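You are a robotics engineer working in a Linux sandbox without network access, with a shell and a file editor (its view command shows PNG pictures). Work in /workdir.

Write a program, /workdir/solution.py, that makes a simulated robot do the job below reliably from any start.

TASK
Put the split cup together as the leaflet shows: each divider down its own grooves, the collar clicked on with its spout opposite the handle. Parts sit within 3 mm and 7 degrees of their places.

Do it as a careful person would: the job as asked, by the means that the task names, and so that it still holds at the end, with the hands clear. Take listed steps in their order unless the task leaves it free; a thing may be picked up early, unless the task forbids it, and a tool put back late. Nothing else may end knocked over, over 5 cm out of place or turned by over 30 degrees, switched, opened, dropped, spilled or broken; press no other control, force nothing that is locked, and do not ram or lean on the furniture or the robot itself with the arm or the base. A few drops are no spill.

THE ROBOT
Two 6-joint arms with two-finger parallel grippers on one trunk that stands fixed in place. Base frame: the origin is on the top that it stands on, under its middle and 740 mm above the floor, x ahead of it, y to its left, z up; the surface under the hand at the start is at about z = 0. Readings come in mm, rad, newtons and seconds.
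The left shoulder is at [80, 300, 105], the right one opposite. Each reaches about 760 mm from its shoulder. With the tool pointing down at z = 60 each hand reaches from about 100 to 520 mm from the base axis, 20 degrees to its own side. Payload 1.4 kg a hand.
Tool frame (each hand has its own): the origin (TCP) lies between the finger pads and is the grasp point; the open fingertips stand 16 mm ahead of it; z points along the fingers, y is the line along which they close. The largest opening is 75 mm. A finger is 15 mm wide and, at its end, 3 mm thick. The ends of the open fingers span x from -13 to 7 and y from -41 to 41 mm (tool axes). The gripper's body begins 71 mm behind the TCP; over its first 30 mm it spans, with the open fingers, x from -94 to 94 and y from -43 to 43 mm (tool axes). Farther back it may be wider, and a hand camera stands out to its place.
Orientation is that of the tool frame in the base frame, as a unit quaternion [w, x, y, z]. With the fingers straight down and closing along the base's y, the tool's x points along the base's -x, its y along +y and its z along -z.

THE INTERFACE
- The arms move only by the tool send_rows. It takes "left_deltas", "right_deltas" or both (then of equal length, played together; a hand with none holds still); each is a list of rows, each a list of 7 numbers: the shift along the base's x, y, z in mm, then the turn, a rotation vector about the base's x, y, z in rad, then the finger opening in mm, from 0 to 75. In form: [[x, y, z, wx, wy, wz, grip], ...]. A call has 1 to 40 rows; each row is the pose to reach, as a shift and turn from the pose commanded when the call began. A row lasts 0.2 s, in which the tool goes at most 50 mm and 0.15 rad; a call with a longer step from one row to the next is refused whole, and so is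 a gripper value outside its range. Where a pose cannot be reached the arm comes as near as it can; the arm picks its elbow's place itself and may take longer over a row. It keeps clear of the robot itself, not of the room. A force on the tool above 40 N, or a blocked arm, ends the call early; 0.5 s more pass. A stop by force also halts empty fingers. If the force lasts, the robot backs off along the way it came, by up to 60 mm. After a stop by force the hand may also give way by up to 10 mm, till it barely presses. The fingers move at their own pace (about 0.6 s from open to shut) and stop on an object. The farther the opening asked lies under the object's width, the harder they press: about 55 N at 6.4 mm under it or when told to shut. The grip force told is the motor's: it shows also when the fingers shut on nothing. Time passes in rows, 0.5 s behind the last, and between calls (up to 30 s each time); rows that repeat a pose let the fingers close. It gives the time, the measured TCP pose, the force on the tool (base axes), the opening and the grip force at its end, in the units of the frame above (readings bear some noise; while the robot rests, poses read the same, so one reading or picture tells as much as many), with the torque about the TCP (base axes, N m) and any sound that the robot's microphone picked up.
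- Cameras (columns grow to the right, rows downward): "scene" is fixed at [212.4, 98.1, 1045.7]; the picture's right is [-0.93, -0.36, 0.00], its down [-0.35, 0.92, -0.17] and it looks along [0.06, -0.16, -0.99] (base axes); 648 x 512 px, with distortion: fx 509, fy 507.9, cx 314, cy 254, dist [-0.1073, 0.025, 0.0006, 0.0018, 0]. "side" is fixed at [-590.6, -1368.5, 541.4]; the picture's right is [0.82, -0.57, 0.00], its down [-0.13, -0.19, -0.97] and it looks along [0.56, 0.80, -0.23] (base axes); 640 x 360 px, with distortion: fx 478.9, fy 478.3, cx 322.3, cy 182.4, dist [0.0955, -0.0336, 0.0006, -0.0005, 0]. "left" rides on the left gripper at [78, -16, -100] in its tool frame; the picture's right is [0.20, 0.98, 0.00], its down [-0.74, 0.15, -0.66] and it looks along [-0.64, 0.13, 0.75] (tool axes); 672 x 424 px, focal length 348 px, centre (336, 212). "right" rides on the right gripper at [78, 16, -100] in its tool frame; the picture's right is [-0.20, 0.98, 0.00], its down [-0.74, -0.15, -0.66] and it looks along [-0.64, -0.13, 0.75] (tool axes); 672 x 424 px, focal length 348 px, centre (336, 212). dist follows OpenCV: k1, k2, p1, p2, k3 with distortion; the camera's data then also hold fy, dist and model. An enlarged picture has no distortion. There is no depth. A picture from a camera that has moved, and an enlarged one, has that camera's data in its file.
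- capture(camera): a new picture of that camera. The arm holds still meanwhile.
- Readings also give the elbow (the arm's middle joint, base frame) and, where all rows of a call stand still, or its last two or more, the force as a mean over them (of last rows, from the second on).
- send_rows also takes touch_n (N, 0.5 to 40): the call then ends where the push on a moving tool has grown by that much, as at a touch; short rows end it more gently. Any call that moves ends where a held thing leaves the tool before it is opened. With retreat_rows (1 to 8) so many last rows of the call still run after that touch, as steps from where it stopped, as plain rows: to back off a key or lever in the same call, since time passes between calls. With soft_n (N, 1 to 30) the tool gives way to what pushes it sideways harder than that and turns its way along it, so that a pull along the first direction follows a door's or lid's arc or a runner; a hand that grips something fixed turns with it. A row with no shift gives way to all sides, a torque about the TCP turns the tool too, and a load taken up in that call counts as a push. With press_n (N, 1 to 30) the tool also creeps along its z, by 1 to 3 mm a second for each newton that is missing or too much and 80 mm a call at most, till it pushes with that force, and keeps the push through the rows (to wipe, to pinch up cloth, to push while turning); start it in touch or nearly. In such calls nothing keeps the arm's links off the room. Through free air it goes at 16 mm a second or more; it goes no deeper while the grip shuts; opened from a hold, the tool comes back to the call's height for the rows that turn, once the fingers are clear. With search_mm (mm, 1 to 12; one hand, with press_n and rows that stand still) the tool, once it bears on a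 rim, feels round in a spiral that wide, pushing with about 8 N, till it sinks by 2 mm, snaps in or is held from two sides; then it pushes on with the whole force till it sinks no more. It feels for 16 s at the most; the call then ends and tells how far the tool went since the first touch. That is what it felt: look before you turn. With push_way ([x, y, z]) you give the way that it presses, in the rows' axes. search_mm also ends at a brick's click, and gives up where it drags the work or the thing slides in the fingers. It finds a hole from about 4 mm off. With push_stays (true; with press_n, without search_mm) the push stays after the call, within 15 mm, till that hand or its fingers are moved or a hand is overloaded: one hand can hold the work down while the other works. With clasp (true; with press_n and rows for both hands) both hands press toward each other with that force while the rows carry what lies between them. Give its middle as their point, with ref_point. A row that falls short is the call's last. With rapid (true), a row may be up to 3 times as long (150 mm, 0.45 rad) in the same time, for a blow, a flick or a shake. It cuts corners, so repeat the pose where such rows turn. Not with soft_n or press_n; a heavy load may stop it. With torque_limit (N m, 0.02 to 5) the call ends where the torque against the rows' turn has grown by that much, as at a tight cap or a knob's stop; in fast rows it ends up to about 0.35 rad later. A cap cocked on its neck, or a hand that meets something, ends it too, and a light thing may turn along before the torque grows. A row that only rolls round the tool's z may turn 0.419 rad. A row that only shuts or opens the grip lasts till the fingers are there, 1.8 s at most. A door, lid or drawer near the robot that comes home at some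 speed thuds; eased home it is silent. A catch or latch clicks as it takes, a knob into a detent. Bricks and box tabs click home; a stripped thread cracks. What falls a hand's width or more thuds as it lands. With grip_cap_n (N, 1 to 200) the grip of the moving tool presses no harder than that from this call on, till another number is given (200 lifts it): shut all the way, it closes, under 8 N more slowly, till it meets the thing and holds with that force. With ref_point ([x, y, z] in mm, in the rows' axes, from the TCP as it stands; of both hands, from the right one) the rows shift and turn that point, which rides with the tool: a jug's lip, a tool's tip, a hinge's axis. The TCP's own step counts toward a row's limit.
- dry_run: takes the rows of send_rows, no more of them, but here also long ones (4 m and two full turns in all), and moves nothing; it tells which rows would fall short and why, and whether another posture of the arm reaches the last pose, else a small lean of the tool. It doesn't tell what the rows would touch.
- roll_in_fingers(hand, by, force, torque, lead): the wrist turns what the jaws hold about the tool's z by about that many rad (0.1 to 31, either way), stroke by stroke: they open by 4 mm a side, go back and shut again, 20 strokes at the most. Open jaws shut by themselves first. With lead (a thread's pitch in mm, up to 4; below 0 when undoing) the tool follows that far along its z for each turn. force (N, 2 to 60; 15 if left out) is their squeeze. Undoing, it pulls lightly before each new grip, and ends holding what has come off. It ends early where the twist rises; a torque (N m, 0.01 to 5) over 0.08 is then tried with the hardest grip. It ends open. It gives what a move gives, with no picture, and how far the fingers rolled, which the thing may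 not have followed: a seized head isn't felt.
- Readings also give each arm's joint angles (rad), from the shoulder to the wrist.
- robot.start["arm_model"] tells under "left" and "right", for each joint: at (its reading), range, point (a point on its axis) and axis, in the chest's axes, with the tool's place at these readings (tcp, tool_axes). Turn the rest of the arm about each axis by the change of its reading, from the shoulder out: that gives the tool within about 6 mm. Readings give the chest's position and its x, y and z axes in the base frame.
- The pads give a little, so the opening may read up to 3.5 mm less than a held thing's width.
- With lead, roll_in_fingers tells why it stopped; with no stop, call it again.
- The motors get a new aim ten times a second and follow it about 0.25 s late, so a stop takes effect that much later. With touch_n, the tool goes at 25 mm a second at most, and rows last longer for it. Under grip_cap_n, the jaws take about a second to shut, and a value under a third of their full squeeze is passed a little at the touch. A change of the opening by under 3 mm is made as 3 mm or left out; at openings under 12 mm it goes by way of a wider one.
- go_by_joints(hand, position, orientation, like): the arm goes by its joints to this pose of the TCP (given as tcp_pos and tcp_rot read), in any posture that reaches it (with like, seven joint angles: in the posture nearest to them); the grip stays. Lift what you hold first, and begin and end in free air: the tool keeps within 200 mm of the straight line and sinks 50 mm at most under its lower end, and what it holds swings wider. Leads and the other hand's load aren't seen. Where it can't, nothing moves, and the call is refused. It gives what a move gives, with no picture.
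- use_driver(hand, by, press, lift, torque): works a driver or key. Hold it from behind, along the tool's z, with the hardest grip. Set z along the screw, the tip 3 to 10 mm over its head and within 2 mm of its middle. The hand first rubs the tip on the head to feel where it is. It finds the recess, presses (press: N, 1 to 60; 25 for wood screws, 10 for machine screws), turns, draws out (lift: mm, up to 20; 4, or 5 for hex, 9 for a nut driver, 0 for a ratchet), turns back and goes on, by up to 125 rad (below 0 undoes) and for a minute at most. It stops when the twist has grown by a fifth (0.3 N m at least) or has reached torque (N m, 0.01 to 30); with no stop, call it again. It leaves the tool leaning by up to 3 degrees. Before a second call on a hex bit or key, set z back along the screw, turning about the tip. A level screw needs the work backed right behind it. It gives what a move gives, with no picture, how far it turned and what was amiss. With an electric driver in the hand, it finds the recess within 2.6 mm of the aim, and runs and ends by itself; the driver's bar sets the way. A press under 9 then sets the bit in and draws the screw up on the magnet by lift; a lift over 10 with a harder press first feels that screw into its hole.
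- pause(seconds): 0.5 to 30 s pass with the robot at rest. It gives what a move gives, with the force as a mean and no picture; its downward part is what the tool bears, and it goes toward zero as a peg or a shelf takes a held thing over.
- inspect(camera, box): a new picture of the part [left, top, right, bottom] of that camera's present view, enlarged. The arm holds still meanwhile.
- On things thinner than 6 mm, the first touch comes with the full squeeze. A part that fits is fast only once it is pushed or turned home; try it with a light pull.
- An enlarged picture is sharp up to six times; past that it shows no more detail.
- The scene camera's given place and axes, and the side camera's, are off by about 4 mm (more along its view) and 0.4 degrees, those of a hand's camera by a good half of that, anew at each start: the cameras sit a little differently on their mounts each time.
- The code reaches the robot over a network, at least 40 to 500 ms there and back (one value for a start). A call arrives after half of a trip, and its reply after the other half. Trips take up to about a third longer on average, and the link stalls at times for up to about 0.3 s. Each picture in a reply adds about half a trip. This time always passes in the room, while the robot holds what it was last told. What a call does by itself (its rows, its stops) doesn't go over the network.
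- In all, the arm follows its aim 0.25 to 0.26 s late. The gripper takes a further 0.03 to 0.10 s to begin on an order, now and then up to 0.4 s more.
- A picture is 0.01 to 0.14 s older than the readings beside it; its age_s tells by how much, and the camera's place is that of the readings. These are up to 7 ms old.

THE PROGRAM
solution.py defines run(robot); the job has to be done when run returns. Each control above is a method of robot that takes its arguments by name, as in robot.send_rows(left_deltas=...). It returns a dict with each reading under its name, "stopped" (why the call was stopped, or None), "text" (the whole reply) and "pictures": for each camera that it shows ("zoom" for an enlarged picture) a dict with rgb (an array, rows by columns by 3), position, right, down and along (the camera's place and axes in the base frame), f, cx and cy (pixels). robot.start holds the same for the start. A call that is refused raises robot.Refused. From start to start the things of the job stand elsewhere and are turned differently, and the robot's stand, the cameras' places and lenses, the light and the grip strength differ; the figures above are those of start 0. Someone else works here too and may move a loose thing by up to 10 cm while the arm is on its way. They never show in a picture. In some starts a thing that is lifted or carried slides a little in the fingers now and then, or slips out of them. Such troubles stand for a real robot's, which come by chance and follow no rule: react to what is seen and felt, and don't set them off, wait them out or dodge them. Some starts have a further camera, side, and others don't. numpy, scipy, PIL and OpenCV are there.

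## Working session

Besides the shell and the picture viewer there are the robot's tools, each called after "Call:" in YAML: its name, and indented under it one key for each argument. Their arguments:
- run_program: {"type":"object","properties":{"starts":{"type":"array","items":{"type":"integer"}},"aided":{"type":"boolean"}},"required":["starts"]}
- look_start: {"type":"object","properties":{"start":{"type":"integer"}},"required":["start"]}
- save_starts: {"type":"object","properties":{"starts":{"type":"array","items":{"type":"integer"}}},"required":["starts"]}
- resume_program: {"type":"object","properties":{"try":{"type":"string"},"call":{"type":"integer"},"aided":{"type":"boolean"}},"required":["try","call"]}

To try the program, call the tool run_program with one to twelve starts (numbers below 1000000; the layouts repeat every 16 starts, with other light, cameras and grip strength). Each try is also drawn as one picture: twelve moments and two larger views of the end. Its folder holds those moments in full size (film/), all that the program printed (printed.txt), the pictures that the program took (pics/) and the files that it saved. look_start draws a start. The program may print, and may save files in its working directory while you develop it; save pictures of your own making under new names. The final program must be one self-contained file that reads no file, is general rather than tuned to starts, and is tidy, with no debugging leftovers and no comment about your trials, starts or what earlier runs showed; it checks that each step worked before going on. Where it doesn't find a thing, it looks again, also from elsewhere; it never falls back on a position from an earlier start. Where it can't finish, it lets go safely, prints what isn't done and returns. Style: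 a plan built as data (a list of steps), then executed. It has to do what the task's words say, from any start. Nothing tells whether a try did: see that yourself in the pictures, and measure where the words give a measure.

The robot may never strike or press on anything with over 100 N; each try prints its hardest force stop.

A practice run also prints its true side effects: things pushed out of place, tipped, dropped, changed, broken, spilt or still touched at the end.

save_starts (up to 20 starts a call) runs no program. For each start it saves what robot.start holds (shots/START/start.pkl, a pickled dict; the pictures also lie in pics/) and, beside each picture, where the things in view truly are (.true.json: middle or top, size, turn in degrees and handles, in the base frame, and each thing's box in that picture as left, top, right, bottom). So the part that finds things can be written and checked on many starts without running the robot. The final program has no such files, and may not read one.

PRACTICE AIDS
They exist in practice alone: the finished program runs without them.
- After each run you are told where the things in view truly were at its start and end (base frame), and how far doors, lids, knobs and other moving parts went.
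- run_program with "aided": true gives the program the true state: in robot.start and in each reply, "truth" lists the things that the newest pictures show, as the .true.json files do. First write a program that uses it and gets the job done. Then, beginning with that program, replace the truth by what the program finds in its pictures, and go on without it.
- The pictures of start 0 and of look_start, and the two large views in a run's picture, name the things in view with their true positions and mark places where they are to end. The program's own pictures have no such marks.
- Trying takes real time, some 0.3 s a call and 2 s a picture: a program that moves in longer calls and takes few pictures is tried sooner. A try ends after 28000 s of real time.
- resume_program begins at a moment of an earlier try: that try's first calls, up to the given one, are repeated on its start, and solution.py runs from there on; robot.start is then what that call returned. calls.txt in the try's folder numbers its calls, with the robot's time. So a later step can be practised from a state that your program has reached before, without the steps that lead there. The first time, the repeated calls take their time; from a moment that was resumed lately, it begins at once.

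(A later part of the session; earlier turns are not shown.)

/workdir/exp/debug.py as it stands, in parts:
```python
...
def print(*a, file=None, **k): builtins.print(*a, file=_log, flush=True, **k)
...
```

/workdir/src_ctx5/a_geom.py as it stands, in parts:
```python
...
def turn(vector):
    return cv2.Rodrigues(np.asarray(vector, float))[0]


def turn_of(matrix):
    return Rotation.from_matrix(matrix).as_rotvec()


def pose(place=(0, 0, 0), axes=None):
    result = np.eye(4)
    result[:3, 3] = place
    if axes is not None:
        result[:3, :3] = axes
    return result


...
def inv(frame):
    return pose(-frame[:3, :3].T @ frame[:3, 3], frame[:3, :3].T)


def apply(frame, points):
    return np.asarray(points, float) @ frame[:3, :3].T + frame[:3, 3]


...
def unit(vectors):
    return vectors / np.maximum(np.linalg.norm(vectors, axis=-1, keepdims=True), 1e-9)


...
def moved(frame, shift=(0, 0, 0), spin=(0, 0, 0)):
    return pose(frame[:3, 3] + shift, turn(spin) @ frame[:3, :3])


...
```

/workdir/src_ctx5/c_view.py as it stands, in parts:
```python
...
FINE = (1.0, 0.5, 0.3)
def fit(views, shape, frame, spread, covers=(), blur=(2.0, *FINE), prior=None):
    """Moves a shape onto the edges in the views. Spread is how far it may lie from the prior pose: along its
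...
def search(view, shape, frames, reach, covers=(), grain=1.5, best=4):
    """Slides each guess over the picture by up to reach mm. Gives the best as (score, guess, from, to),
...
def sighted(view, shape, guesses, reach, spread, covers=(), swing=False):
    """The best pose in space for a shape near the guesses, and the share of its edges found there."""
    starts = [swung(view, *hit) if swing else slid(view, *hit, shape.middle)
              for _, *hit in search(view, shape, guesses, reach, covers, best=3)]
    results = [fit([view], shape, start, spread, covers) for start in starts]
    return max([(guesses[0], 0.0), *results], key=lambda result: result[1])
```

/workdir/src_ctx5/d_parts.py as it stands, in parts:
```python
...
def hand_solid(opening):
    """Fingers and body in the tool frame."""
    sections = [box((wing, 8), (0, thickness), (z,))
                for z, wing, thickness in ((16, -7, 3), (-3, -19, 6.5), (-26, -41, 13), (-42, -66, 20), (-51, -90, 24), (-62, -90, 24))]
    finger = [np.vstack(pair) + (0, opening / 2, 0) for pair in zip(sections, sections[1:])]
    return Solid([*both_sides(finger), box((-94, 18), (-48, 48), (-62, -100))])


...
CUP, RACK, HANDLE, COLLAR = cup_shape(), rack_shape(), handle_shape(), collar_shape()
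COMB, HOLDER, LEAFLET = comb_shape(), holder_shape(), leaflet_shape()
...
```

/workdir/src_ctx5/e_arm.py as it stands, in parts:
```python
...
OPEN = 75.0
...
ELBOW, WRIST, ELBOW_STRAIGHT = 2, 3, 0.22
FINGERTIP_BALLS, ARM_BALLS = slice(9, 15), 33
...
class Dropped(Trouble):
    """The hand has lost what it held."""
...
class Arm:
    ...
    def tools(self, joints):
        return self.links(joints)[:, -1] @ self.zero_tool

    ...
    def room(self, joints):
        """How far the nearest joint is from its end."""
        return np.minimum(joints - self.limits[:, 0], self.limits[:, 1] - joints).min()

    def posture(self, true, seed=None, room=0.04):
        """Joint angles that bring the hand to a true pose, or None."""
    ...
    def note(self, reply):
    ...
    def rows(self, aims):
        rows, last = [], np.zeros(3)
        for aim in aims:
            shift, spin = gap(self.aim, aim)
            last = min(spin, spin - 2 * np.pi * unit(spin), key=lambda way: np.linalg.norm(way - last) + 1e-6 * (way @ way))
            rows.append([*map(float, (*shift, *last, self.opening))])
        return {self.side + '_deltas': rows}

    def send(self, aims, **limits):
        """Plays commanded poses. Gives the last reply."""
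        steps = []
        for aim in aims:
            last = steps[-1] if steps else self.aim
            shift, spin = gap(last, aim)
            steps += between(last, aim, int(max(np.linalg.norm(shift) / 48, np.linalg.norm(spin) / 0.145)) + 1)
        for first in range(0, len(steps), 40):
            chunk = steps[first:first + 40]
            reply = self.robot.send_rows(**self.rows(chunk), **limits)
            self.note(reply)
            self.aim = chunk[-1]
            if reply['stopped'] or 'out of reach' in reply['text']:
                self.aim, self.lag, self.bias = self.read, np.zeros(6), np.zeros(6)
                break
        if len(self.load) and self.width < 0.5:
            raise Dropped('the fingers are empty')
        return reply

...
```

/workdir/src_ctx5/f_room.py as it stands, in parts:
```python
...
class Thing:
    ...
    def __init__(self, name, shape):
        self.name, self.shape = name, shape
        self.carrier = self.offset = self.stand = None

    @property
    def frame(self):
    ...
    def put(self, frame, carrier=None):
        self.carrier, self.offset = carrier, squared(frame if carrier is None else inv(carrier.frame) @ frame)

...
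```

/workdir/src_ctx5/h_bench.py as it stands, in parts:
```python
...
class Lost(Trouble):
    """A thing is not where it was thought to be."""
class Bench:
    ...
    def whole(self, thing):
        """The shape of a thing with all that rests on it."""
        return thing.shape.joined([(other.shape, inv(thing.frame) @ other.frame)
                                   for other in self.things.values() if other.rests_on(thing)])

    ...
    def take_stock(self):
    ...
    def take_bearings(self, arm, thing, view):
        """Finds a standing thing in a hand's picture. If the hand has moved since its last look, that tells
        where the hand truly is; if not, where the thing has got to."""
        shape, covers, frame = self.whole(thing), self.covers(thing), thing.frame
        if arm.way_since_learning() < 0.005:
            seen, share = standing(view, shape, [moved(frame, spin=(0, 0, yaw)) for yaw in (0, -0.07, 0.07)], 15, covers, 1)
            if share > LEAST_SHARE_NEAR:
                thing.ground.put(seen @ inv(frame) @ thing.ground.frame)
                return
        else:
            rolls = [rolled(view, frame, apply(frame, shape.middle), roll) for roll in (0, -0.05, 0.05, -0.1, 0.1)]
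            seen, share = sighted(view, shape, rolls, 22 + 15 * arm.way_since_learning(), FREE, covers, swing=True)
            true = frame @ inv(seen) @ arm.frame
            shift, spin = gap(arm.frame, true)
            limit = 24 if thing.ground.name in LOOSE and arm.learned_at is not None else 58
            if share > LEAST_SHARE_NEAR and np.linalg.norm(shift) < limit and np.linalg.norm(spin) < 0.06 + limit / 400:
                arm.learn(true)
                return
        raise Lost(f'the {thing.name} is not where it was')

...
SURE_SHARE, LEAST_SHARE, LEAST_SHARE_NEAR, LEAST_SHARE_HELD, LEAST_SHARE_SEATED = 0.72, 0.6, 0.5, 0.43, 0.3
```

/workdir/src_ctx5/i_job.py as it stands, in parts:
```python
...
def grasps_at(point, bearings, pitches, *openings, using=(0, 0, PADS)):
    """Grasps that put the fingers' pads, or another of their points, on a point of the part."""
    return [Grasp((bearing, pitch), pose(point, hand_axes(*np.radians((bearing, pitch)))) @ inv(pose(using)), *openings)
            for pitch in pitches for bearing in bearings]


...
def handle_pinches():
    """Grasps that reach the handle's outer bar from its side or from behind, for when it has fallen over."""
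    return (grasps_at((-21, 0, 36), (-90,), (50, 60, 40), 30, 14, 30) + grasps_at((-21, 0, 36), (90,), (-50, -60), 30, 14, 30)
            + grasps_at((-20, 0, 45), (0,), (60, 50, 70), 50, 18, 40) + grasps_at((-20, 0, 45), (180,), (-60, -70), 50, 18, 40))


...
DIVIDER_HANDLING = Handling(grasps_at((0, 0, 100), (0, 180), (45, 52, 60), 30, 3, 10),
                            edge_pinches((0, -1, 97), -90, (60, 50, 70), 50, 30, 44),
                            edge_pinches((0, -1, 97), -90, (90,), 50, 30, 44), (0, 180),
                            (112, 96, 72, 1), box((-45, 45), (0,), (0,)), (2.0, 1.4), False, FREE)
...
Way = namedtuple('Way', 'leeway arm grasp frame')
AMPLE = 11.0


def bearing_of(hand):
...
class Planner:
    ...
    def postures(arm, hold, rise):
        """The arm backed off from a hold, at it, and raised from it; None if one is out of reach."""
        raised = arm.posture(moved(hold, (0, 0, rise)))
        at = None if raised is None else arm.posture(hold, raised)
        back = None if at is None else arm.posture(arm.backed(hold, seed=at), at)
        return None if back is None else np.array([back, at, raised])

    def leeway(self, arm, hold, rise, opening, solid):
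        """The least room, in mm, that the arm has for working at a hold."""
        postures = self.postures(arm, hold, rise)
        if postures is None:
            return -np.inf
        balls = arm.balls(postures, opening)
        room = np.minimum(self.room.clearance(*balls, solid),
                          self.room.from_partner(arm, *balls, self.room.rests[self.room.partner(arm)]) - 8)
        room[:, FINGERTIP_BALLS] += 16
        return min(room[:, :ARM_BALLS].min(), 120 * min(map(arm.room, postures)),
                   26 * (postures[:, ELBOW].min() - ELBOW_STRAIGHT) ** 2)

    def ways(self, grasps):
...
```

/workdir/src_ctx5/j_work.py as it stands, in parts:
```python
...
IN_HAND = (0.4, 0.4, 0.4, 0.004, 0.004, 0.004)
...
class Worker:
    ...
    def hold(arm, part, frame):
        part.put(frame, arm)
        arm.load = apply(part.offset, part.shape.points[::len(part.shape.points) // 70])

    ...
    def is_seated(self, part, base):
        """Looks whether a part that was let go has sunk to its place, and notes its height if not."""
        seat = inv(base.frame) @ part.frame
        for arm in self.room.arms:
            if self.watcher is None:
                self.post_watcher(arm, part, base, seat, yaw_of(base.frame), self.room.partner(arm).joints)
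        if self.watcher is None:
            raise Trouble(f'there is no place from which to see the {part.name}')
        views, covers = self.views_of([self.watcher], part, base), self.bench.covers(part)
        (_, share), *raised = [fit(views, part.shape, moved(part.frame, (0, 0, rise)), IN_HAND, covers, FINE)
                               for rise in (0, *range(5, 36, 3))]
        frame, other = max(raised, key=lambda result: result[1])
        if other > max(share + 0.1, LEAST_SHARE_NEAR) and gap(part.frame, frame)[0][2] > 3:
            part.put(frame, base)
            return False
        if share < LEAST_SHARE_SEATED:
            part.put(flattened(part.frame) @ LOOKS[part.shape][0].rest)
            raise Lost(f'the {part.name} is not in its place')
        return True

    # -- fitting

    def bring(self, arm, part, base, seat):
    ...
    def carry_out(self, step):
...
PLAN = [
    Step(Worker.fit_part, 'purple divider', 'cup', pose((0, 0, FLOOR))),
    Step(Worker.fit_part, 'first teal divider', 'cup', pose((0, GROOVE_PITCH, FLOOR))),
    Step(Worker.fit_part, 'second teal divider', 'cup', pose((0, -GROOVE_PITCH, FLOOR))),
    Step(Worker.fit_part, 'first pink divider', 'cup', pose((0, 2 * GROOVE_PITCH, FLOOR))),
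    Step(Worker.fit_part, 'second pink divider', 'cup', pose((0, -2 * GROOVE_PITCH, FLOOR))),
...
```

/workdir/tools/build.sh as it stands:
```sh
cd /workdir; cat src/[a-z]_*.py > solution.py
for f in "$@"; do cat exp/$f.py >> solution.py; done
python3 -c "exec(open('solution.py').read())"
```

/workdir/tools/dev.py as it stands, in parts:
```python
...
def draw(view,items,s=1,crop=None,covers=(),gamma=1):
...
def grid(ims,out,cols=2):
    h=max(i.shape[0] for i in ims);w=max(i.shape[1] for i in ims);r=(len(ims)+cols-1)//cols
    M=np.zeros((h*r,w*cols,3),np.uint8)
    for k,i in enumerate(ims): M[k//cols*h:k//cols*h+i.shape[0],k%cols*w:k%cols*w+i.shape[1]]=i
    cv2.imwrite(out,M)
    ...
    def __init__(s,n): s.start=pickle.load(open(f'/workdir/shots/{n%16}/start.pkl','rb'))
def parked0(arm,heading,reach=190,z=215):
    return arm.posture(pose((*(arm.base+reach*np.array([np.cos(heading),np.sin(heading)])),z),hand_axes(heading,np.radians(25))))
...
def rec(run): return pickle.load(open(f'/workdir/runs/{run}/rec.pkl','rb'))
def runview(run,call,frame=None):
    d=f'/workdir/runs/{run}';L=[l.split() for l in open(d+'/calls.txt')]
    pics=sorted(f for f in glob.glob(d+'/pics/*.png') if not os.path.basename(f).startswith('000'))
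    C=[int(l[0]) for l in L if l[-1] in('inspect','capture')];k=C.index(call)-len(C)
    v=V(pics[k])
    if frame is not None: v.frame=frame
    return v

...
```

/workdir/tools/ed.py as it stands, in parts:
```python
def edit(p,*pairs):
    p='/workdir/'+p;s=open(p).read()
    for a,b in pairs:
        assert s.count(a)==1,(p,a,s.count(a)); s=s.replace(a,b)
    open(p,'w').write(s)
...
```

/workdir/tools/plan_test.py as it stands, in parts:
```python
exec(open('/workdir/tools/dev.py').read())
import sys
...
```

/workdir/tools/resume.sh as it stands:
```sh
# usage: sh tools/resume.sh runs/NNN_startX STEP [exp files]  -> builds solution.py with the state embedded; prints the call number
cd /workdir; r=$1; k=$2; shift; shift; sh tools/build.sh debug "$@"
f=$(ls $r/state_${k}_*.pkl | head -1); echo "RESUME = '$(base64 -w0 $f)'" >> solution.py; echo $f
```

View /workdir/v/m.png

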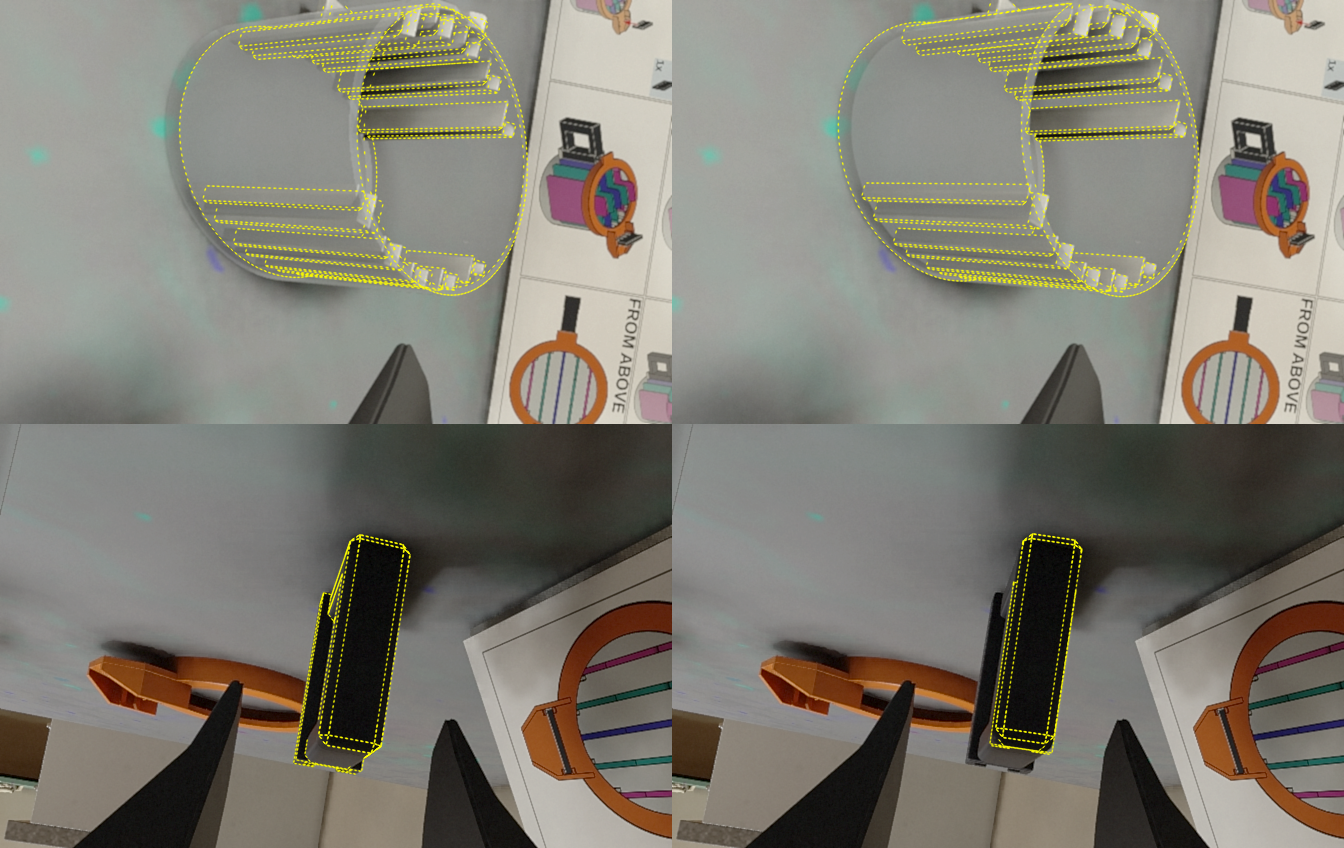

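```bash
cd /workdir && cat tools/ed.py
python3 - <<'EOF'
exec(open('/workdir/tools/ed.py').read())
edit('/workdir/src/e_arm.py',
('''    def send(self, aims, **limits):''','''    def meets_body(self, postures):
        """Whether the robot's own guard against itself would stop the arm at one of these postures."""
        lead = np.linspace(self.joints, postures[0], 8)[1:-1]
        text = self.robot.dry_run(**self.rows(self.tools(np.vstack([lead, postures]))))['text']
        return any(f"row {len(lead) + k + 1}: the arm would meet the robot's body" in text for k in range(len(postures)))

    def send(self, aims, **limits):'''))
edit('/workdir/src/i_job.py',
('''        return min(room[:, :ARM_BALLS].min(), 120 * min(map(arm.room, postures)),
                   26 * (postures[:, ELBOW].min() - ELBOW_STRAIGHT) ** 2)
''','''        least = min(room[:, :ARM_BALLS].min(), 120 * min(map(arm.room, postures)),
                    26 * (postures[:, ELBOW].min() - ELBOW_STRAIGHT) ** 2)
        if least > 2 and np.linalg.norm(hold[:2, 3] - arm.base) < NEAR_BASE:
            nearer = arm.posture(moved(hold, (*8 * unit(arm.base - hold[:2, 3]), 0)), postures[1], room=-1)
            if nearer is None or arm.meets_body([*postures, nearer]):
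                return -np.inf
        return least
'''),
('AMPLE = 11.0\n','AMPLE = 11.0\nNEAR_BASE = 200.0\n'),
('''    """Grasps that reach the handle's outer bar from its side or from behind, for when it has fallen over."""
    return (grasps_at((-21, 0, 36), (-90,), (50, 60, 40), 30, 14, 30) + grasps_at((-21, 0, 36), (90,), (-50, -60), 30, 14, 30)
''','''    """Grasps for a handle that stands awkwardly or has fallen over."""
    return (grasps_at((-20, 0, 49), (0, 180), (-12, -24), 50, 18, 40) + grasps_at((0, 0, 49), (90, -90), (0, 20), OPEN, 56, OPEN)
            + grasps_at((-21, 0, 36), (-90,), (50, 60, 40), 30, 14, 30) + grasps_at((-21, 0, 36), (90,), (-50, -60), 30, 14, 30)
'''))
edit('/workdir/src/c_view.py',
('''    results = [fit([view], shape, start, spread, covers) for start in starts]
    return max([(guesses[0], 0.0), *results], key=lambda result: result[1])
''','''    results = [(*fit([view], shape, start, spread, covers), start) for start in starts]
    if not results:
        return guesses[0], 0.0
    frame, share, start = max(results, key=lambda result: result[1])
    return max((frame, share), fit([view], shape, frame, spread, covers, prior=start), key=lambda result: result[1])
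'''))
edit('/workdir/src/f_room.py',
('''        self.carrier = self.offset = self.stand = None
''','''        self.carrier = self.offset = self.stand = None
        self.times_lost = 0
'''))
edit('/workdir/src/h_bench.py',
('''        where the hand truly is; if not, where the thing has got to."""
        shape, covers, frame = self.whole(thing), self.covers(thing), thing.frame
''','''        where the hand truly is; if not, where the thing has got to. Less is asked of a thing that is hard to see."""
        shape, covers, frame = self.whole(thing), self.covers(thing), thing.frame
        least = LEAST_SHARE_NEAR - 0.04 * min(thing.times_lost, 3)
'''),
('''            if share > LEAST_SHARE_NEAR:
''','''            if share > least:
'''),
('''            if share > LEAST_SHARE_NEAR and np''','''            if share > least and np'''),
('''        raise Lost(f'the {thing.name} is not where it was')''','''        thing.times_lost += 1
        raise Lost(f'the {thing.name} is not where it was')'''))
edit('/workdir/tools/dev.py',
('''def parked0(''','''    def dry_run(s,**k): return {'text':''}
def parked0('''))
EOF
python3 - <<'EOF'
import re,glob,collections,numpy as np
S=collections.defaultdict(list)
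for f in glob.glob('/workdir/runs/02[24]_*/log.txt'):
    for l in open(f):
        m=re.search(r'sees (\w+) share (\S+) (\w+)',l)
        if m: S['sees',m[1]].append(float(m[2]))
        m=re.search(r'held (\w+).* x(\d) share (\S+)',l)
        if m: S['held',m[1]].append(float(m[3]))
        m=re.search(r'SEATED (\w+).*?\] (\S+)',l)
        if m: S['seat',m[1]].append(float(m[2]))
for k,v in sorted(S.items()): print(k,len(v),np.percentile(v,[0,2,10,50,90]).round(2))
EOF
```

```text
def edit(p,*pairs):
    p='/workdir/'+p;s=open(p).read()
    for a,b in pairs:
        assert s.count(a)==1,(p,a,s.count(a)); s=s.replace(a,b)
    open(p,'w').write(s)
def between(p,a,b,new):
    p='/workdir/'+p;s=open(p).read();i=s.index(a);j=s.index(b,i) if b else len(s);open(p,'w').write(s[:i]+new+s[j:])
('held', 'collar') 63 [0.52 0.52 0.62 0.72 0.76]
('held', 'comb') 57 [0.27 0.38 0.53 0.63 0.79]
('held', 'first') 144 [0.59 0.63 0.67 0.77 0.83]
('held', 'handle') 138 [0.54 0.61 0.64 0.71 0.76]
('held', 'purple') 65 [0.69 0.71 0.73 0.81 0.84]
('held', 'second') 142 [0.61 0.66 0.71 0.78 0.88]
('seat', 'collar') 17 [0.67 0.67 0.69 0.75 0.78]
('seat', 'comb') 17 [0.37 0.38 0.49 0.69 0.77]
('seat', 'first') 40 [0.75 0.75 0.76 0.83 0.86]
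('seat', 'handle') 19 [0.65 0.65 0.68 0.75 0.77]
('seat', 'purple') 20 [0.82 0.82 0.84 0.84 0.87]
('seat', 'second') 40 [0.73 0.76 0.79 0.83 0.86]
('sees', 'collar') 141 [0.09 0.69 0.77 0.79 0.81]
('sees', 'cup') 179 [0.48 0.61 0.66 0.73 0.76]
('sees', 'handle') 58 [0.45 0.49 0.61 0.68 0.78]
('sees', 'holder') 24 [0.85 0.85 0.85 0.87 0.89]
('sees', 'rack') 126 [0.64 0.68 0.73 0.85 0.88]Traceback (most recent call last):
  File "<stdin>", line 2, in <module>
  File "<string>", line 2, in edit
FileNotFoundError: [Errno 2] No such file or directory: '/workdir//workdir/src/e_arm.py'
```

```bash
cd /workdir && python3 - <<'EOF'
exec(open('/workdir/tools/ed.py').read())
edit('src/e_arm.py',
('''    def send(self, aims, **limits):''','''    def meets_body(self, postures):
        """Whether the robot's own guard against itself would stop the arm at one of these postures."""
        lead = np.linspace(self.joints, postures[0], 8)[1:-1]
        text = self.robot.dry_run(**self.rows(self.tools(np.vstack([lead, postures]))))['text']
        return any(f"row {len(lead) + k + 1}: the arm would meet the robot's body" in text for k in range(len(postures)))

    def send(self, aims, **limits):'''))
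edit('src/i_job.py',
('''        return min(room[:, :ARM_BALLS].min(), 120 * min(map(arm.room, postures)),
                   26 * (postures[:, ELBOW].min() - ELBOW_STRAIGHT) ** 2)
''','''        least = min(room[:, :ARM_BALLS].min(), 120 * min(map(arm.room, postures)),
                    26 * (postures[:, ELBOW].min() - ELBOW_STRAIGHT) ** 2)
        if least > 2 and np.linalg.norm(hold[:2, 3] - arm.base) < NEAR_BASE:
            nearer = arm.posture(moved(hold, (*8 * unit(arm.base - hold[:2, 3]), 0)), postures[1], room=-1)
            if nearer is None or arm.meets_body([*postures, nearer]):
                return -np.inf
        return least
'''),
('AMPLE = 11.0\n','AMPLE = 11.0\nNEAR_BASE = 200.0\n'),
('''    """Grasps that reach the handle's outer bar from its side or from behind, for when it has fallen over."""
    return (grasps_at((-21, 0, 36), (-90,), (50, 60, 40), 30, 14, 30) + grasps_at((-21, 0, 36), (90,), (-50, -60), 30, 14, 30)
''','''    """Grasps for a handle that stands awkwardly or has fallen over."""
    return (grasps_at((-20, 0, 49), (0, 180), (-12, -24), 50, 18, 40) + grasps_at((0, 0, 49), (90, -90), (0, 20), OPEN, 56, OPEN)
            + grasps_at((-21, 0, 36), (-90,), (50, 60, 40), 30, 14, 30) + grasps_at((-21, 0, 36), (90,), (-50, -60), 30, 14, 30)
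'''))
edit('src/c_view.py',
('''    results = [fit([view], shape, start, spread, covers) for start in starts]
    return max([(guesses[0], 0.0), *results], key=lambda result: result[1])
''','''    results = [(*fit([view], shape, start, spread, covers), start) for start in starts]
    if not results:
        return guesses[0], 0.0
    frame, share, start = max(results, key=lambda result: result[1])
    return max((frame, share), fit([view], shape, frame, spread, covers, prior=start), key=lambda result: result[1])
'''))
edit('src/f_room.py',
('''        self.carrier = self.offset = self.stand = None
''','''        self.carrier = self.offset = self.stand = None
        self.times_lost = 0
'''))
edit('src/h_bench.py',
('''        where the hand truly is; if not, where the thing has got to."""
        shape, covers, frame = self.whole(thing), self.covers(thing), thing.frame
''','''        where the hand truly is; if not, where the thing has got to. Less is asked of a thing that is hard to see."""
        shape, covers, frame = self.whole(thing), self.covers(thing), thing.frame
        least = LEAST_SHARE_NEAR - 0.04 * min(thing.times_lost, 3)
'''),
('''            if share > LEAST_SHARE_NEAR:
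''','''            if share > least:
'''),
('''            if share > LEAST_SHARE_NEAR and np''','''            if share > least and np'''),
('''        raise Lost(f'the {thing.name} is not where it was')''','''        thing.times_lost += 1
        raise Lost(f'the {thing.name} is not where it was')'''))
edit('tools/dev.py',
('''def parked0(''','''    def dry_run(s,**k): return {'text':''}
def parked0('''))
EOF
grep -n "held comb\|SEATED comb" runs/024*/log.txt | awk '{print $1,$3,$4,$5,$6,$7}' | cut -c10- | tr '\n' ';' | cut -c1-2500; echo; grep -h "SEATED comb" runs/02[24]*/log.txt; sh tools/resume.sh runs/024_start62 5; ls runs/024_start62/state_5*
```

```text
start59/log.txt:177: comb x2 share 0.76 tool-in-part;start59/log.txt:180: comb x2 share 0.46 tool-in-part;start59/log.txt:183: comb x2 share 0.54 tool-in-part;start59/log.txt:186: comb True [ 0. -0.2;start60/log.txt:188: comb x2 share 0.75 tool-in-part;start60/log.txt:191: comb x2 share 0.58 tool-in-part;start60/log.txt:194: comb x2 share 0.56 tool-in-part;start60/log.txt:197: comb True [-0. -0.1 -0.;start61/log.txt:180: comb x2 share 0.73 tool-in-part;start61/log.txt:183: comb x2 share 0.37 tool-in-part;start61/log.txt:186: comb x2 share 0.54 tool-in-part;start61/log.txt:189: comb True [ 0.1 -0.3;start63/log.txt:181: comb x2 share 0.83 tool-in-part;start63/log.txt:184: comb x2 share 0.71 tool-in-part;start63/log.txt:187: comb x2 share 0.58 tool-in-part;start63/log.txt:190: comb True [ 0.4 -0.2;start64/log.txt:217: comb x2 share 0.80 tool-in-part;start64/log.txt:220: comb x2 share 0.53 tool-in-part;start64/log.txt:224: comb x2 share 0.64 tool-in-part;start64/log.txt:227: comb x2 share 0.69 tool-in-part;start64/log.txt:230: comb True [ 0.1 0.2;start65/log.txt:213: comb x2 share 0.77 tool-in-part;start65/log.txt:216: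 comb x2 share 0.56 tool-in-part;start65/log.txt:219: comb x2 share 0.60 tool-in-part;start65/log.txt:222: comb True [ 0. -0.3;start66/log.txt:218: comb x2 share 0.80 tool-in-part;start66/log.txt:221: comb x2 share 0.67 tool-in-part;start66/log.txt:225: comb x2 share 0.68 tool-in-part;start66/log.txt:228: comb x2 share 0.67 tool-in-part;start66/log.txt:231: comb True [-0.1 0. -0.1];start67/log.txt:178: comb x2 share 0.83 tool-in-part;start67/log.txt:181: comb x2 share 0.66 tool-in-part;start67/log.txt:185: comb x2 share 0.69 tool-in-part;start67/log.txt:188: comb x2 share 0.62 tool-in-part;start67/log.txt:191: comb True [ 0.2 -0.;start71/log.txt:188: comb x2 share 0.69 tool-in-part;start71/log.txt:191: comb x2 share 0.49 tool-in-part;start71/log.txt:195: comb x2 share 0.27 tool-in-part;start71/log.txt:198: comb x2 share 0.54 tool-in-part;start71/log.txt:201: comb True [ 0.1 -0.2;

  SEATED comb True [-0.2 -0.4  0.2] 0.73 ERR [ 0.4  0.6 -0.1] yaw 0.0 tilts 0,0
  SEATED comb True [ 0.  -0.5  0.5] 0.56 ERR [-0.4  0.3 -0. ] yaw 0.0 tilts 0,0
  SEATED comb True [-0.  -0.3  0.2] 0.77 ERR [ 0.3  0.5 -0. ] yaw 0.0 tilts 0,0
  SEATED comb True [ 0.4 -0.1 -0. ] 0.69 ERR [-1.7  0.5 -0.1] yaw 0.0 tilts 0,0
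  SEATED comb True [-0.2  0.3 -1. ] 0.39 ERR [-0.6  0.  -0. ] yaw -0.0 tilts 0,0
  SEATED comb True [ 0.  -0.  -0.2] 0.82 ERR [ 1.   0.5 -0. ] yaw 0.0 tilts 0,0
  SEATED comb True [ 0.3 -0.1 -0. ] 0.59 ERR [-0.6 -0.5 -0. ] yaw 0.0 tilts 0,0
  SEATED comb True [ 0.2 -0.8  1.2] 0.62 ERR [ 0.1  1.5 -0.1] yaw 0.0 tilts 7,0
  SEATED comb True [ 0.  -0.2 -0. ] 0.64 ERR [ 0.5  0.1 -0.1] yaw 0.0 tilts 0,0
  SEATED comb True [-0.  -0.1 -0. ] 0.71 ERR [ 1.5  0.5 -0.1] yaw 0.0 tilts 0,0
  SEATED comb True [ 0.1 -0.3  0.1] 0.64 ERR [-0.7  0.5 -0.1] yaw 0.0 tilts 0,0
  SEATED comb True [ 0.4 -0.2  0. ] 0.63 ERR [-1.4  0.5 -0. ] yaw 0.0 tilts 0,0
  SEATED comb True [ 0.1  0.2 -0.1] 0.74 ERR [-0.3  0.5 -0.1] yaw 0.0 tilts 0,0
  SEATED comb True [ 0.  -0.3  0.3] 0.37 ERR [-0.2  0.4 -0.1] yaw 0.0 tilts 0,0
  SEATED comb True [-0.1  0.  -0.1] 0.72 ERR [ 1.   0.5 -0. ] yaw 0.0 tilts 0,0
  SEATED comb True [ 0.2 -0.  -0.1] 0.77 ERR [-0.6  0.5 -0. ] yaw 0.0 tilts 0,0
  SEATED comb True [ 0.1 -0.2  0.1] 0.73 ERR [-0.7  0.5 -0. ] yaw -1.0 tilts 0,0
runs/024_start62/state_5_146.pkl
runs/024_start62/state_5_146.pkl
runs/024_start62/state_5_159.pkl
runs/024_start62/state_5_172.pkl
runs/024_start62/state_5_185.pkl
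runs/024_start62/state_5_189.pkl
runs/024_start62/state_5_193.pkl
```

```bash
cd /workdir && f=$(grep -l "tilts 7" runs/02[24]*/log.txt); echo $f; sed -n '/STEP 8/,$p' $f | cut -c1-230; grep -h "tilts" runs/02[124]*/log.txt | grep SEATED | awk '{print $2,$NF}' | sort | uniq -c
```

```text
runs/022_start58/log.txt
#215 ===== STEP 8 fit_part comb
#215 t=731 CHOOSE comb: right lee 11 w 5 pitch 12 bearing 90 final True to [ 345.5 -121.    98.1] y-91.0 t[-0. -0.]
  #217 travel right -> [ 286.  -336.2   88.7] off [-1.2 -0.2 -1. ] 
  #218 right sees holder share 0.87 hand off [-0.9  3.2  4.5] [ 0.3 -0.1  0.7]
  #220 right sees holder share 0.89 hand off [-0.2  0.   0. ] [-0.1  0.  -0. ]
  #226 travel left -> [301.3  51.  196.8] off [ 0.6 -0.6 -0. ] 
  #227 left sees collar share 0.77 hand off [ 0.6 -0.1  2.6] [ 0.   0.  -0.2]
  #229 travel right -> [ 343.8 -119.4  169.2] off [ 0.9 -0.2  0.2] 
  #229 travel left -> [301.9  50.9 199.3] off [ 0.6 -0.6 -0. ] 
  #230 left sees collar share 0.78 thing moved [-0.1  0.6 -0. ] [ 0.  0. -0.]
  #231 right sees collar share 0.80 hand off [ 1.3 -3.1 -5.1] [ 0.4 -0.1 -0.6]
  held comb x2 share 0.79 tool-in-part [-0.9  2.  28.4] pitch 12.5 w 4.3 F [1.4 0.8 3.5] REL [64.8 -2.3 51.6] y-0.5 t[0.3 0.2] ERR [-0.2 -0.4 -0.4] yaw -0.5 tilts 0,0
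    #234 at 19: aside 0.5 above 1.0 [0.6 0.4]
  #236 right sees collar share 0.79 hand off [-0.9  1.6 -0.4] [-0.1 -0.   0.3]
  held comb x2 share 0.62 tool-in-part [-1.2  1.8 26.1] pitch 12.6 w 4.3 F [2.4 3.1 1.7] REL [61.4 -0.3 35.8] y0.1 t[-0.2  0.4] ERR [-0.1  0.2  1.7] yaw 0.1 tilts 0,0
    #238 at 19: aside 0.5 above 2.8 [-0.6 -0.3]
  #241 right sees collar share 0.79 hand off [-0.2  0.2  0.8] [-0.   0.4 -0. ]
  held comb x2 share 0.58 tool-in-part [-1.2  1.7 28.5] pitch 12.1 w 4.3 F [3.3 3.  1.4] REL [62.   0.9 17.1] y-0.0 t[-0.2 -0.1] ERR [-0.  -0.5  0.1] yaw -0.0 tilts 0,0
    #243 at 5: aside 0.9 above -1.9 [0.  0.9]
    #244 at 0: aside 0.3 above 0.1 [0.1 0.3]
  SEATED comb True [ 0.2 -0.8  1.2] 0.62 ERR [ 0.1  1.5 -0.1] yaw 0.0 tilts 7,0
  #250 travel left -> [194.9 433.1 214.8] off [-0.7  1.4  0.2] 
  #252 travel right -> [ 109.5 -483.   216.3] off [-0.4 -0.4 -1.3] 
END calls 252 t=839
     17 collar 0,0
     16 comb 0,0
      1 comb 7,0
     40 first 0,0
      2 handle 0,0
     17 handle 1,0
     19 purple 0,0
      1 purple 1,0
     40 second 0,0
```

Call:
resume_program:
  try: "024_start62"
  call: 146
  aided: true

```text
start 62: the program ran to its end; ended at 655 s after 222 calls; force stops 0; side effects: none; picture: runs/027_start62/film.png
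truly, at the start (base frame, mm): purple divider middle [399.0, 180.0, 62.0], turned -90.0 degrees; teal divider middle [357.0, 180.0, 62.0], turned -90.0 degrees; teal divider middle [441.0, 180.0, 62.0], turned -90.0 degrees; pink divider middle [273.0, 180.0, 62.0], turned -90.0 degrees; pink divider middle [315.0, 180.0, 62.0], turned -90.0 degrees; black handle middle [172.0, -258.0, 32.0], turned -164.0 degrees; flow comb middle [278.0, -350.0, 24.0], turned 0.0 degrees; spout collar middle [453.0, -356.0, 14.0], turned 51.0 degrees; split cup middle [338.0, -52.0, 48.0], turned -90.0 degrees; cup leaflet middle [602.0, -2.0, 133.0], turned -84.0 degrees
truly, at the end (base frame, mm): purple divider middle [341.0, -59.0, 59.0], turned -91.0 degrees; teal divider middle [358.0, -59.0, 59.0], turned -91.0 degrees; teal divider middle [324.0, -58.0, 59.0], turned -92.0 degrees; pink divider middle [375.0, -59.0, 59.0], turned -91.0 degrees; pink divider middle [307.0, -57.0, 59.0], turned -91.0 degrees; black handle middle [342.0, 23.0, 51.0], turned -91.0 degrees; flow comb middle [339.0, -121.0, 115.0], turned 89.0 degrees; spout collar middle [341.0, -70.0, 99.0], turned -91.0 degrees
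```

```bash
cd /workdir && python3 tools/summ.py runs/027_start62; ls runs/022_start58/o2[34]*; cat > /tmp/a.py <<'EOF'
exec(open('/workdir/tools/dev.py').read())
ims=[]
for run in sorted(glob.glob('runs/02[24]_*')):
    run=run[5:];R=[x for x in rec(run) if x['kind']=='seated' and x['part']=='comb']
    if not R: continue
    r=R[-1];v=runview(run,r['calls'][0],r['views'][0]);F=r['things']['comb']
    cov=[(hand_solid(w),h,2.0) for h,w in r['hands']]+[(COLLAR.solid,r['things']['collar'],.4)]
    out=[fit([v],COMB,F@pose((0,0,3),turn((0,a,0)))@pose((0,0,-3)),IN_HAND,cov,FINE) for a in (-.12,0,.12)]
    T,sh=fit([v],COMB,F,(.3,.5,.2,.002,.1,.002),cov)
    sight=unit(apply(inv(F),v.eye))
    print(run,[round(o[1],2) for o in out],f'free lean {np.degrees(turn_of((inv(F)@T)[:3,:3])[1]):.1f} {sh:.2f}',sight)
    if run in('022_start58','022_start57'): ims+=[draw(v,[]),draw(v,[(COMB,max(out,key=lambda o:o[1])[0])],covers=cov)]
grid(ims,'v/m.png',2)
EOF
python3 /tmp/a.py
```

```text
===== runs/027_start62
#151 t=494 CHOOSE handle: right lee 11 w 18 pitch 12 bearing 180 final False to [234.9  -3.1   0. ] y-60.0 t[0. 0.]
     gauges 18 worstERR 1.5 minshare 0.68 dry 3
#265 t=932 CHOOSE collar: right lee 11 w 46 pitch 0 bearing 0 final False to [ 409.9 -300.     0. ] y-120.0 t[0. 0.]
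END calls 368 t=1297
runs/022_start58/o230.jpg
runs/022_start58/o231.jpg
runs/022_start58/o232.jpg
runs/022_start58/o233.jpg
runs/022_start58/o235.jpg
runs/022_start58/o236.jpg
runs/022_start58/o237.jpg
runs/022_start58/o238.jpg
runs/022_start58/o240.jpg
runs/022_start58/o241.jpg
runs/022_start58/o242.jpg
runs/022_start58/o243.jpg
runs/022_start58/o247.jpg
runs/022_start58/o248.jpg
022_start37 [np.float64(0.69), np.float64(0.73), np.float64(0.63)] free lean -0.4 0.74 [-0.66 -0.49  0.56]
022_start49 [np.float64(0.46), np.float64(0.56), np.float64(0.48)] free lean -9.1 0.48 [-0.77  0.34  0.54]
022_start52 [np.float64(0.64), np.float64(0.77), np.float64(0.6)] free lean -0.3 0.77 [-0.69 -0.4   0.6 ]
022_start53 [np.float64(0.62), np.float64(0.69), np.float64(0.54)] free lean -0.3 0.70 [-0.68 -0.41  0.6 ]
022_start54 [np.float64(0.34), np.float64(0.39), np.float64(0.41)] free lean 12.7 0.40 [ 0.75 -0.34  0.57]
022_start56 [np.float64(0.69), np.float64(0.82), np.float64(0.65)] free lean -0.2 0.80 [-0.66 -0.5   0.57]
022_start57 [np.float64(0.46), np.float64(0.59), np.float64(0.49)] free lean -0.6 0.60 [-0.68 -0.42  0.6 ]
022_start58 [np.float64(0.53), np.float64(0.62), np.float64(0.72)] free lean 7.2 0.70 [-0.68 -0.4   0.61]
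024_start59 [np.float64(0.5), np.float64(0.64), np.float64(0.55)] free lean -0.1 0.62 [-0.78 -0.41  0.48]
024_start60 [np.float64(0.6), np.float64(0.71), np.float64(0.62)] free lean 0.3 0.73 [-0.53 -0.64  0.56]
024_start61 [np.float64(0.49), np.float64(0.64), np.float64(0.53)] free lean -0.4 0.65 [-0.72 -0.36  0.59]
024_start63 [np.float64(0.52), np.float64(0.63), np.float64(0.56)] free lean -0.4 0.63 [-0.77 -0.39  0.51]
024_start64 [np.float64(0.63), np.float64(0.74), np.float64(0.62)] free lean 0.3 0.75 [-0.54 -0.63  0.56]
024_start65 [np.float64(0.38), np.float64(0.37), np.float64(0.32)] free lean -11.9 0.45 [-0.71  0.4   0.58]
024_start66 [np.float64(0.64), np.float64(0.72), np.float64(0.56)] free lean -0.6 0.70 [-0.71 -0.44  0.55]
024_start67 [np.float64(0.71), np.float64(0.77), np.float64(0.66)] free lean -1.3 0.77 [-0.54 -0.67  0.51]
024_start71 [np.float64(0.62), np.float64(0.73), np.float64(0.6)] free lean -0.6 0.73 [-0.73 -0.36  0.58]
```

View /workdir/v/m.png

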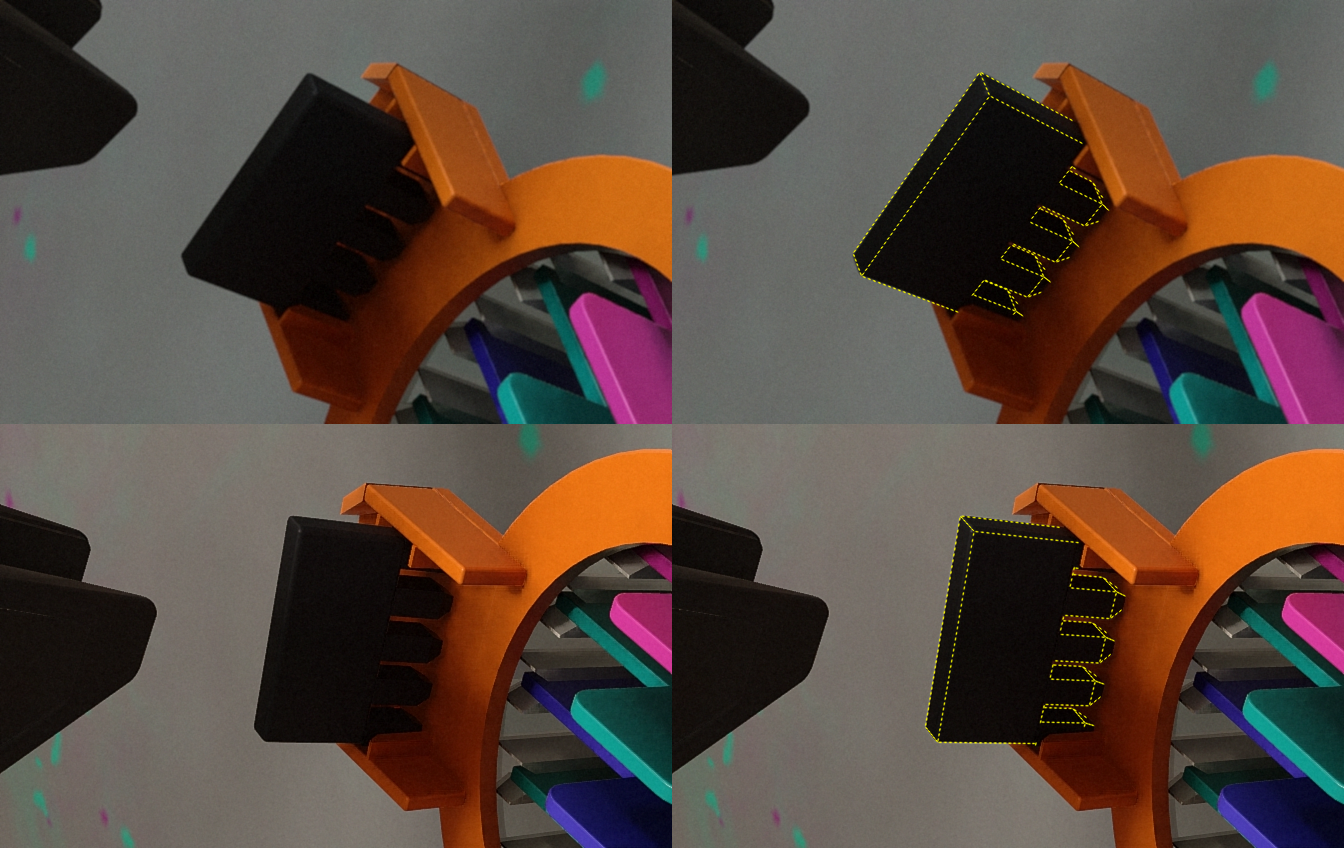

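```bash
cd /workdir && python3 - <<'EOF'
exec(open('/workdir/tools/ed.py').read())
edit('src/j_work.py',
('''        """Looks whether a part that was let go has sunk to its place, and notes its height if not."""''',
 '''        """Looks whether a part that was let go stands upright in its place, and notes its height if it is stuck above."""'''),
('''            raise Lost(f'the {part.name} is not in its place')
        return True
''','''            raise Lost(f'the {part.name} is not in its place')
        leaning = [fit(views, part.shape, part.frame @ pose(axes=turn((0, lean, 0))), IN_HAND, covers, FINE)[1]
                   for lean in (-0.12, 0.12)]
        return max(leaning) < max(share + 0.04, LEAST_SHARE_NEAR)
'''))
EOF
sed -n '/STEP 2/,/END/p' runs/021_start40/log.txt | head -20 | cut -c1-200; sed -n '62,76p' runs/021_start40/calls.txt; ls runs/021_start40/state*; ls runs/022_start58/state_8*; sed -n '243,249p' runs/022_start58/calls.txt
```

```text
62 103.3 s inspect
63 104.3 s inspect
64 105.3 s dry_run
65 108.3 s send_rows
66 108.6 s inspect
67 110.6 s send_rows
68 112.0 s send_rows
69 113.2 s send_rows
70 115.2 s send_rows
71 116.1 s inspect
72 118.7 s dry_run
73 124.0 s send_rows
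runs/021_start40/state_0_9.pkl
runs/021_start40/state_1_37.pkl
runs/021_start40/state_2_63.pkl
runs/022_start58/state_8_215.pkl
243 395.6 s inspect
244 397.5 s send_rows
245 399.1 s send_rows
246 401.2 s send_rows
247 401.4 s inspect
248 402.3 s inspect
249 403.2 s dry_runsed: can't read runs/021_start40/log.txt: No such file or directory
```

View /workdir/runs/021_start40/film.png

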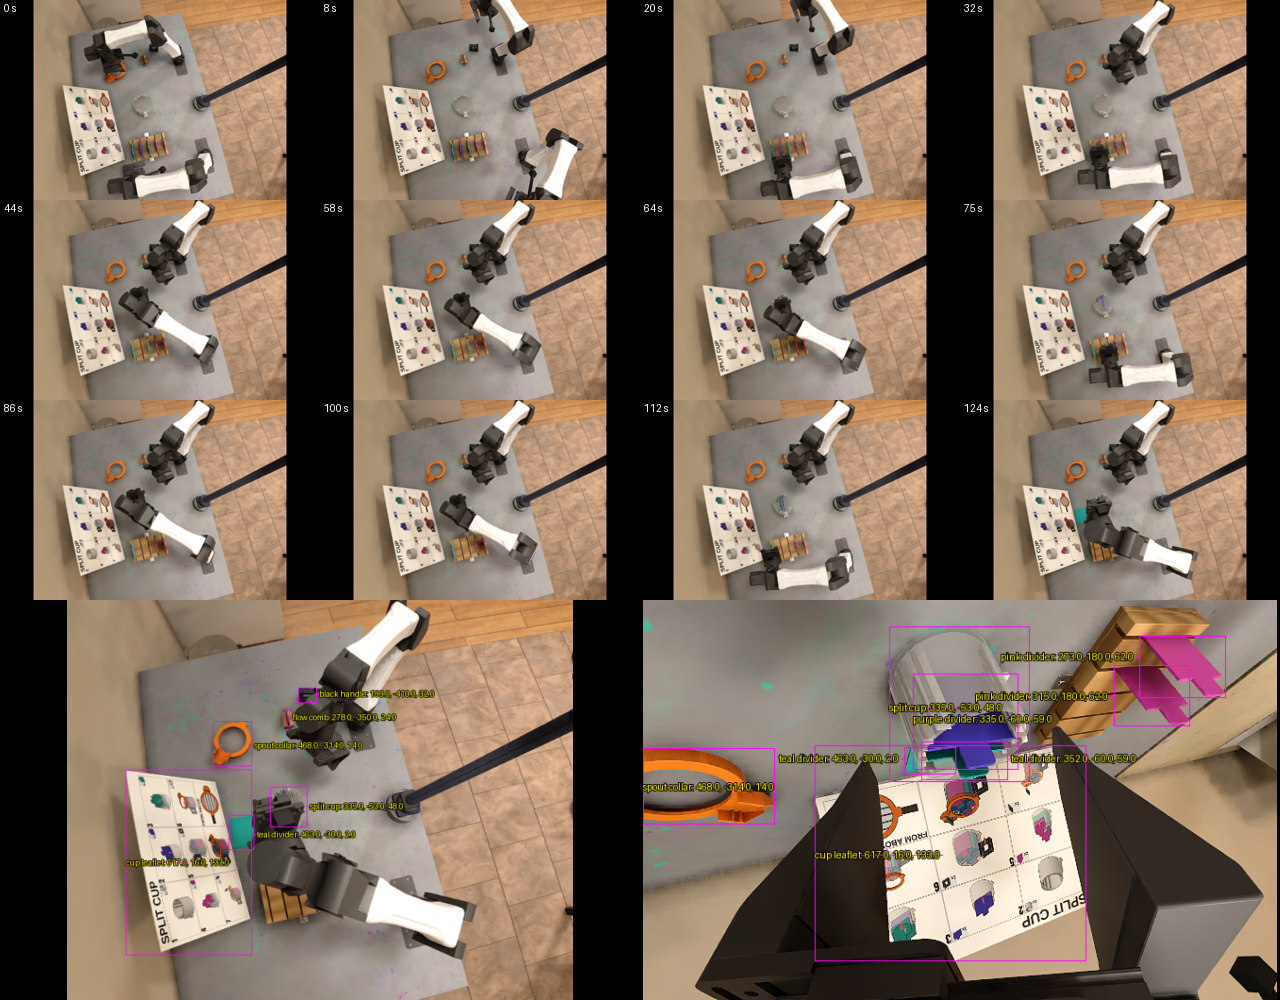

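```bash
cd /workdir && tail -5 runs/021_start40/printed.txt | cut -c1-300; cat > exp/e13.py <<'EOF'

def AFTER_RESTORE(b):
    r = b.robot.pause(seconds=0.5)
    for arm in b.arms:
        arm.heard = ''; arm.note(r)
    left = b.arms[0]; left.aim = left.read; left.opening = 0; left.lag = np.zeros(6); left.bias = np.zeros(6)
    part = b.things['second teal divider']
    part.put(left.frame @ inv(DIVIDER_HANDLING.grasps[0].frame), left)
    first = PLAN[0].action
    def action(worker, st):
        PLAN_STATE.append(1)
        if len(PLAN_STATE) == 1: raise Dropped('test')
        first(worker, st)
    TO_DO[0] = PLAN[0]._replace(action=action)
PLAN_STATE = []
def _run(robot):
    global TO_DO
    worker, TO_DO = Worker(Bench(robot)), list(PLAN)[:1]
    worker.bench.take_stock()
    try: worker.carry_out(TO_DO[0])
    except Trouble as t: print('Stopped', t)
EOF
sh tools/resume.sh runs/021_start40 2 e13
```

```text
    ~~~~~~~~~~~~^^
  File "solution.py", line 1541, in regroup
    raise Trouble(f'the {part.name} has fallen')
<run_path>.Trouble: the second teal divider has fallen
END calls 73 t=200
runs/021_start40/state_2_63.pkl
```

Call:
resume_program:
  try: "021_start40"
  call: 73
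  aided: true

```text
start 40: the program ran to its end; ended at 265 s after 67 calls; force stops 0; side effects: none; picture: runs/028_start40/film.png
truly, at the start (base frame, mm): purple divider middle [399.0, 180.0, 62.0], turned -90.0 degrees; teal divider middle [357.0, 180.0, 62.0], turned -90.0 degrees; teal divider middle [441.0, 180.0, 62.0], turned -90.0 degrees; pink divider middle [273.0, 180.0, 62.0], turned -90.0 degrees; pink divider middle [315.0, 180.0, 62.0], turned -90.0 degrees; black handle middle [199.0, -410.0, 32.0], turned 164.0 degrees; flow comb middle [278.0, -350.0, 24.0], turned 0.0 degrees; spout collar middle [468.0, -314.0, 14.0], turned 49.0 degrees; split cup middle [338.0, -52.0, 48.0], turned -90.0 degrees; cup leaflet middle [617.0, 16.0, 133.0], turned -86.0 degrees
truly, at the end (base frame, mm): purple divider middle [335.0, -60.0, 59.0], turned -91.0 degrees; teal divider middle [352.0, -60.0, 59.0], turned -91.0 degrees; teal divider middle [318.0, -61.0, 59.0], turned 89.0 degrees; pink divider middle [273.0, 180.0, 62.0], turned -90.0 degrees; pink divider middle [315.0, 180.0, 62.0], turned -90.0 degrees; black handle middle [199.0, -410.0, 32.0], turned 164.0 degrees; flow comb middle [278.0, -350.0, 24.0], turned 0.0 degrees; spout collar middle [468.0, -314.0, 14.0], turned 49.0 degrees; split cup middle [335.0, -53.0, 48.0], turned -91.0 degrees; cup leaflet middle [617.0, 16.0, 133.0], turned -86.0 degrees
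```

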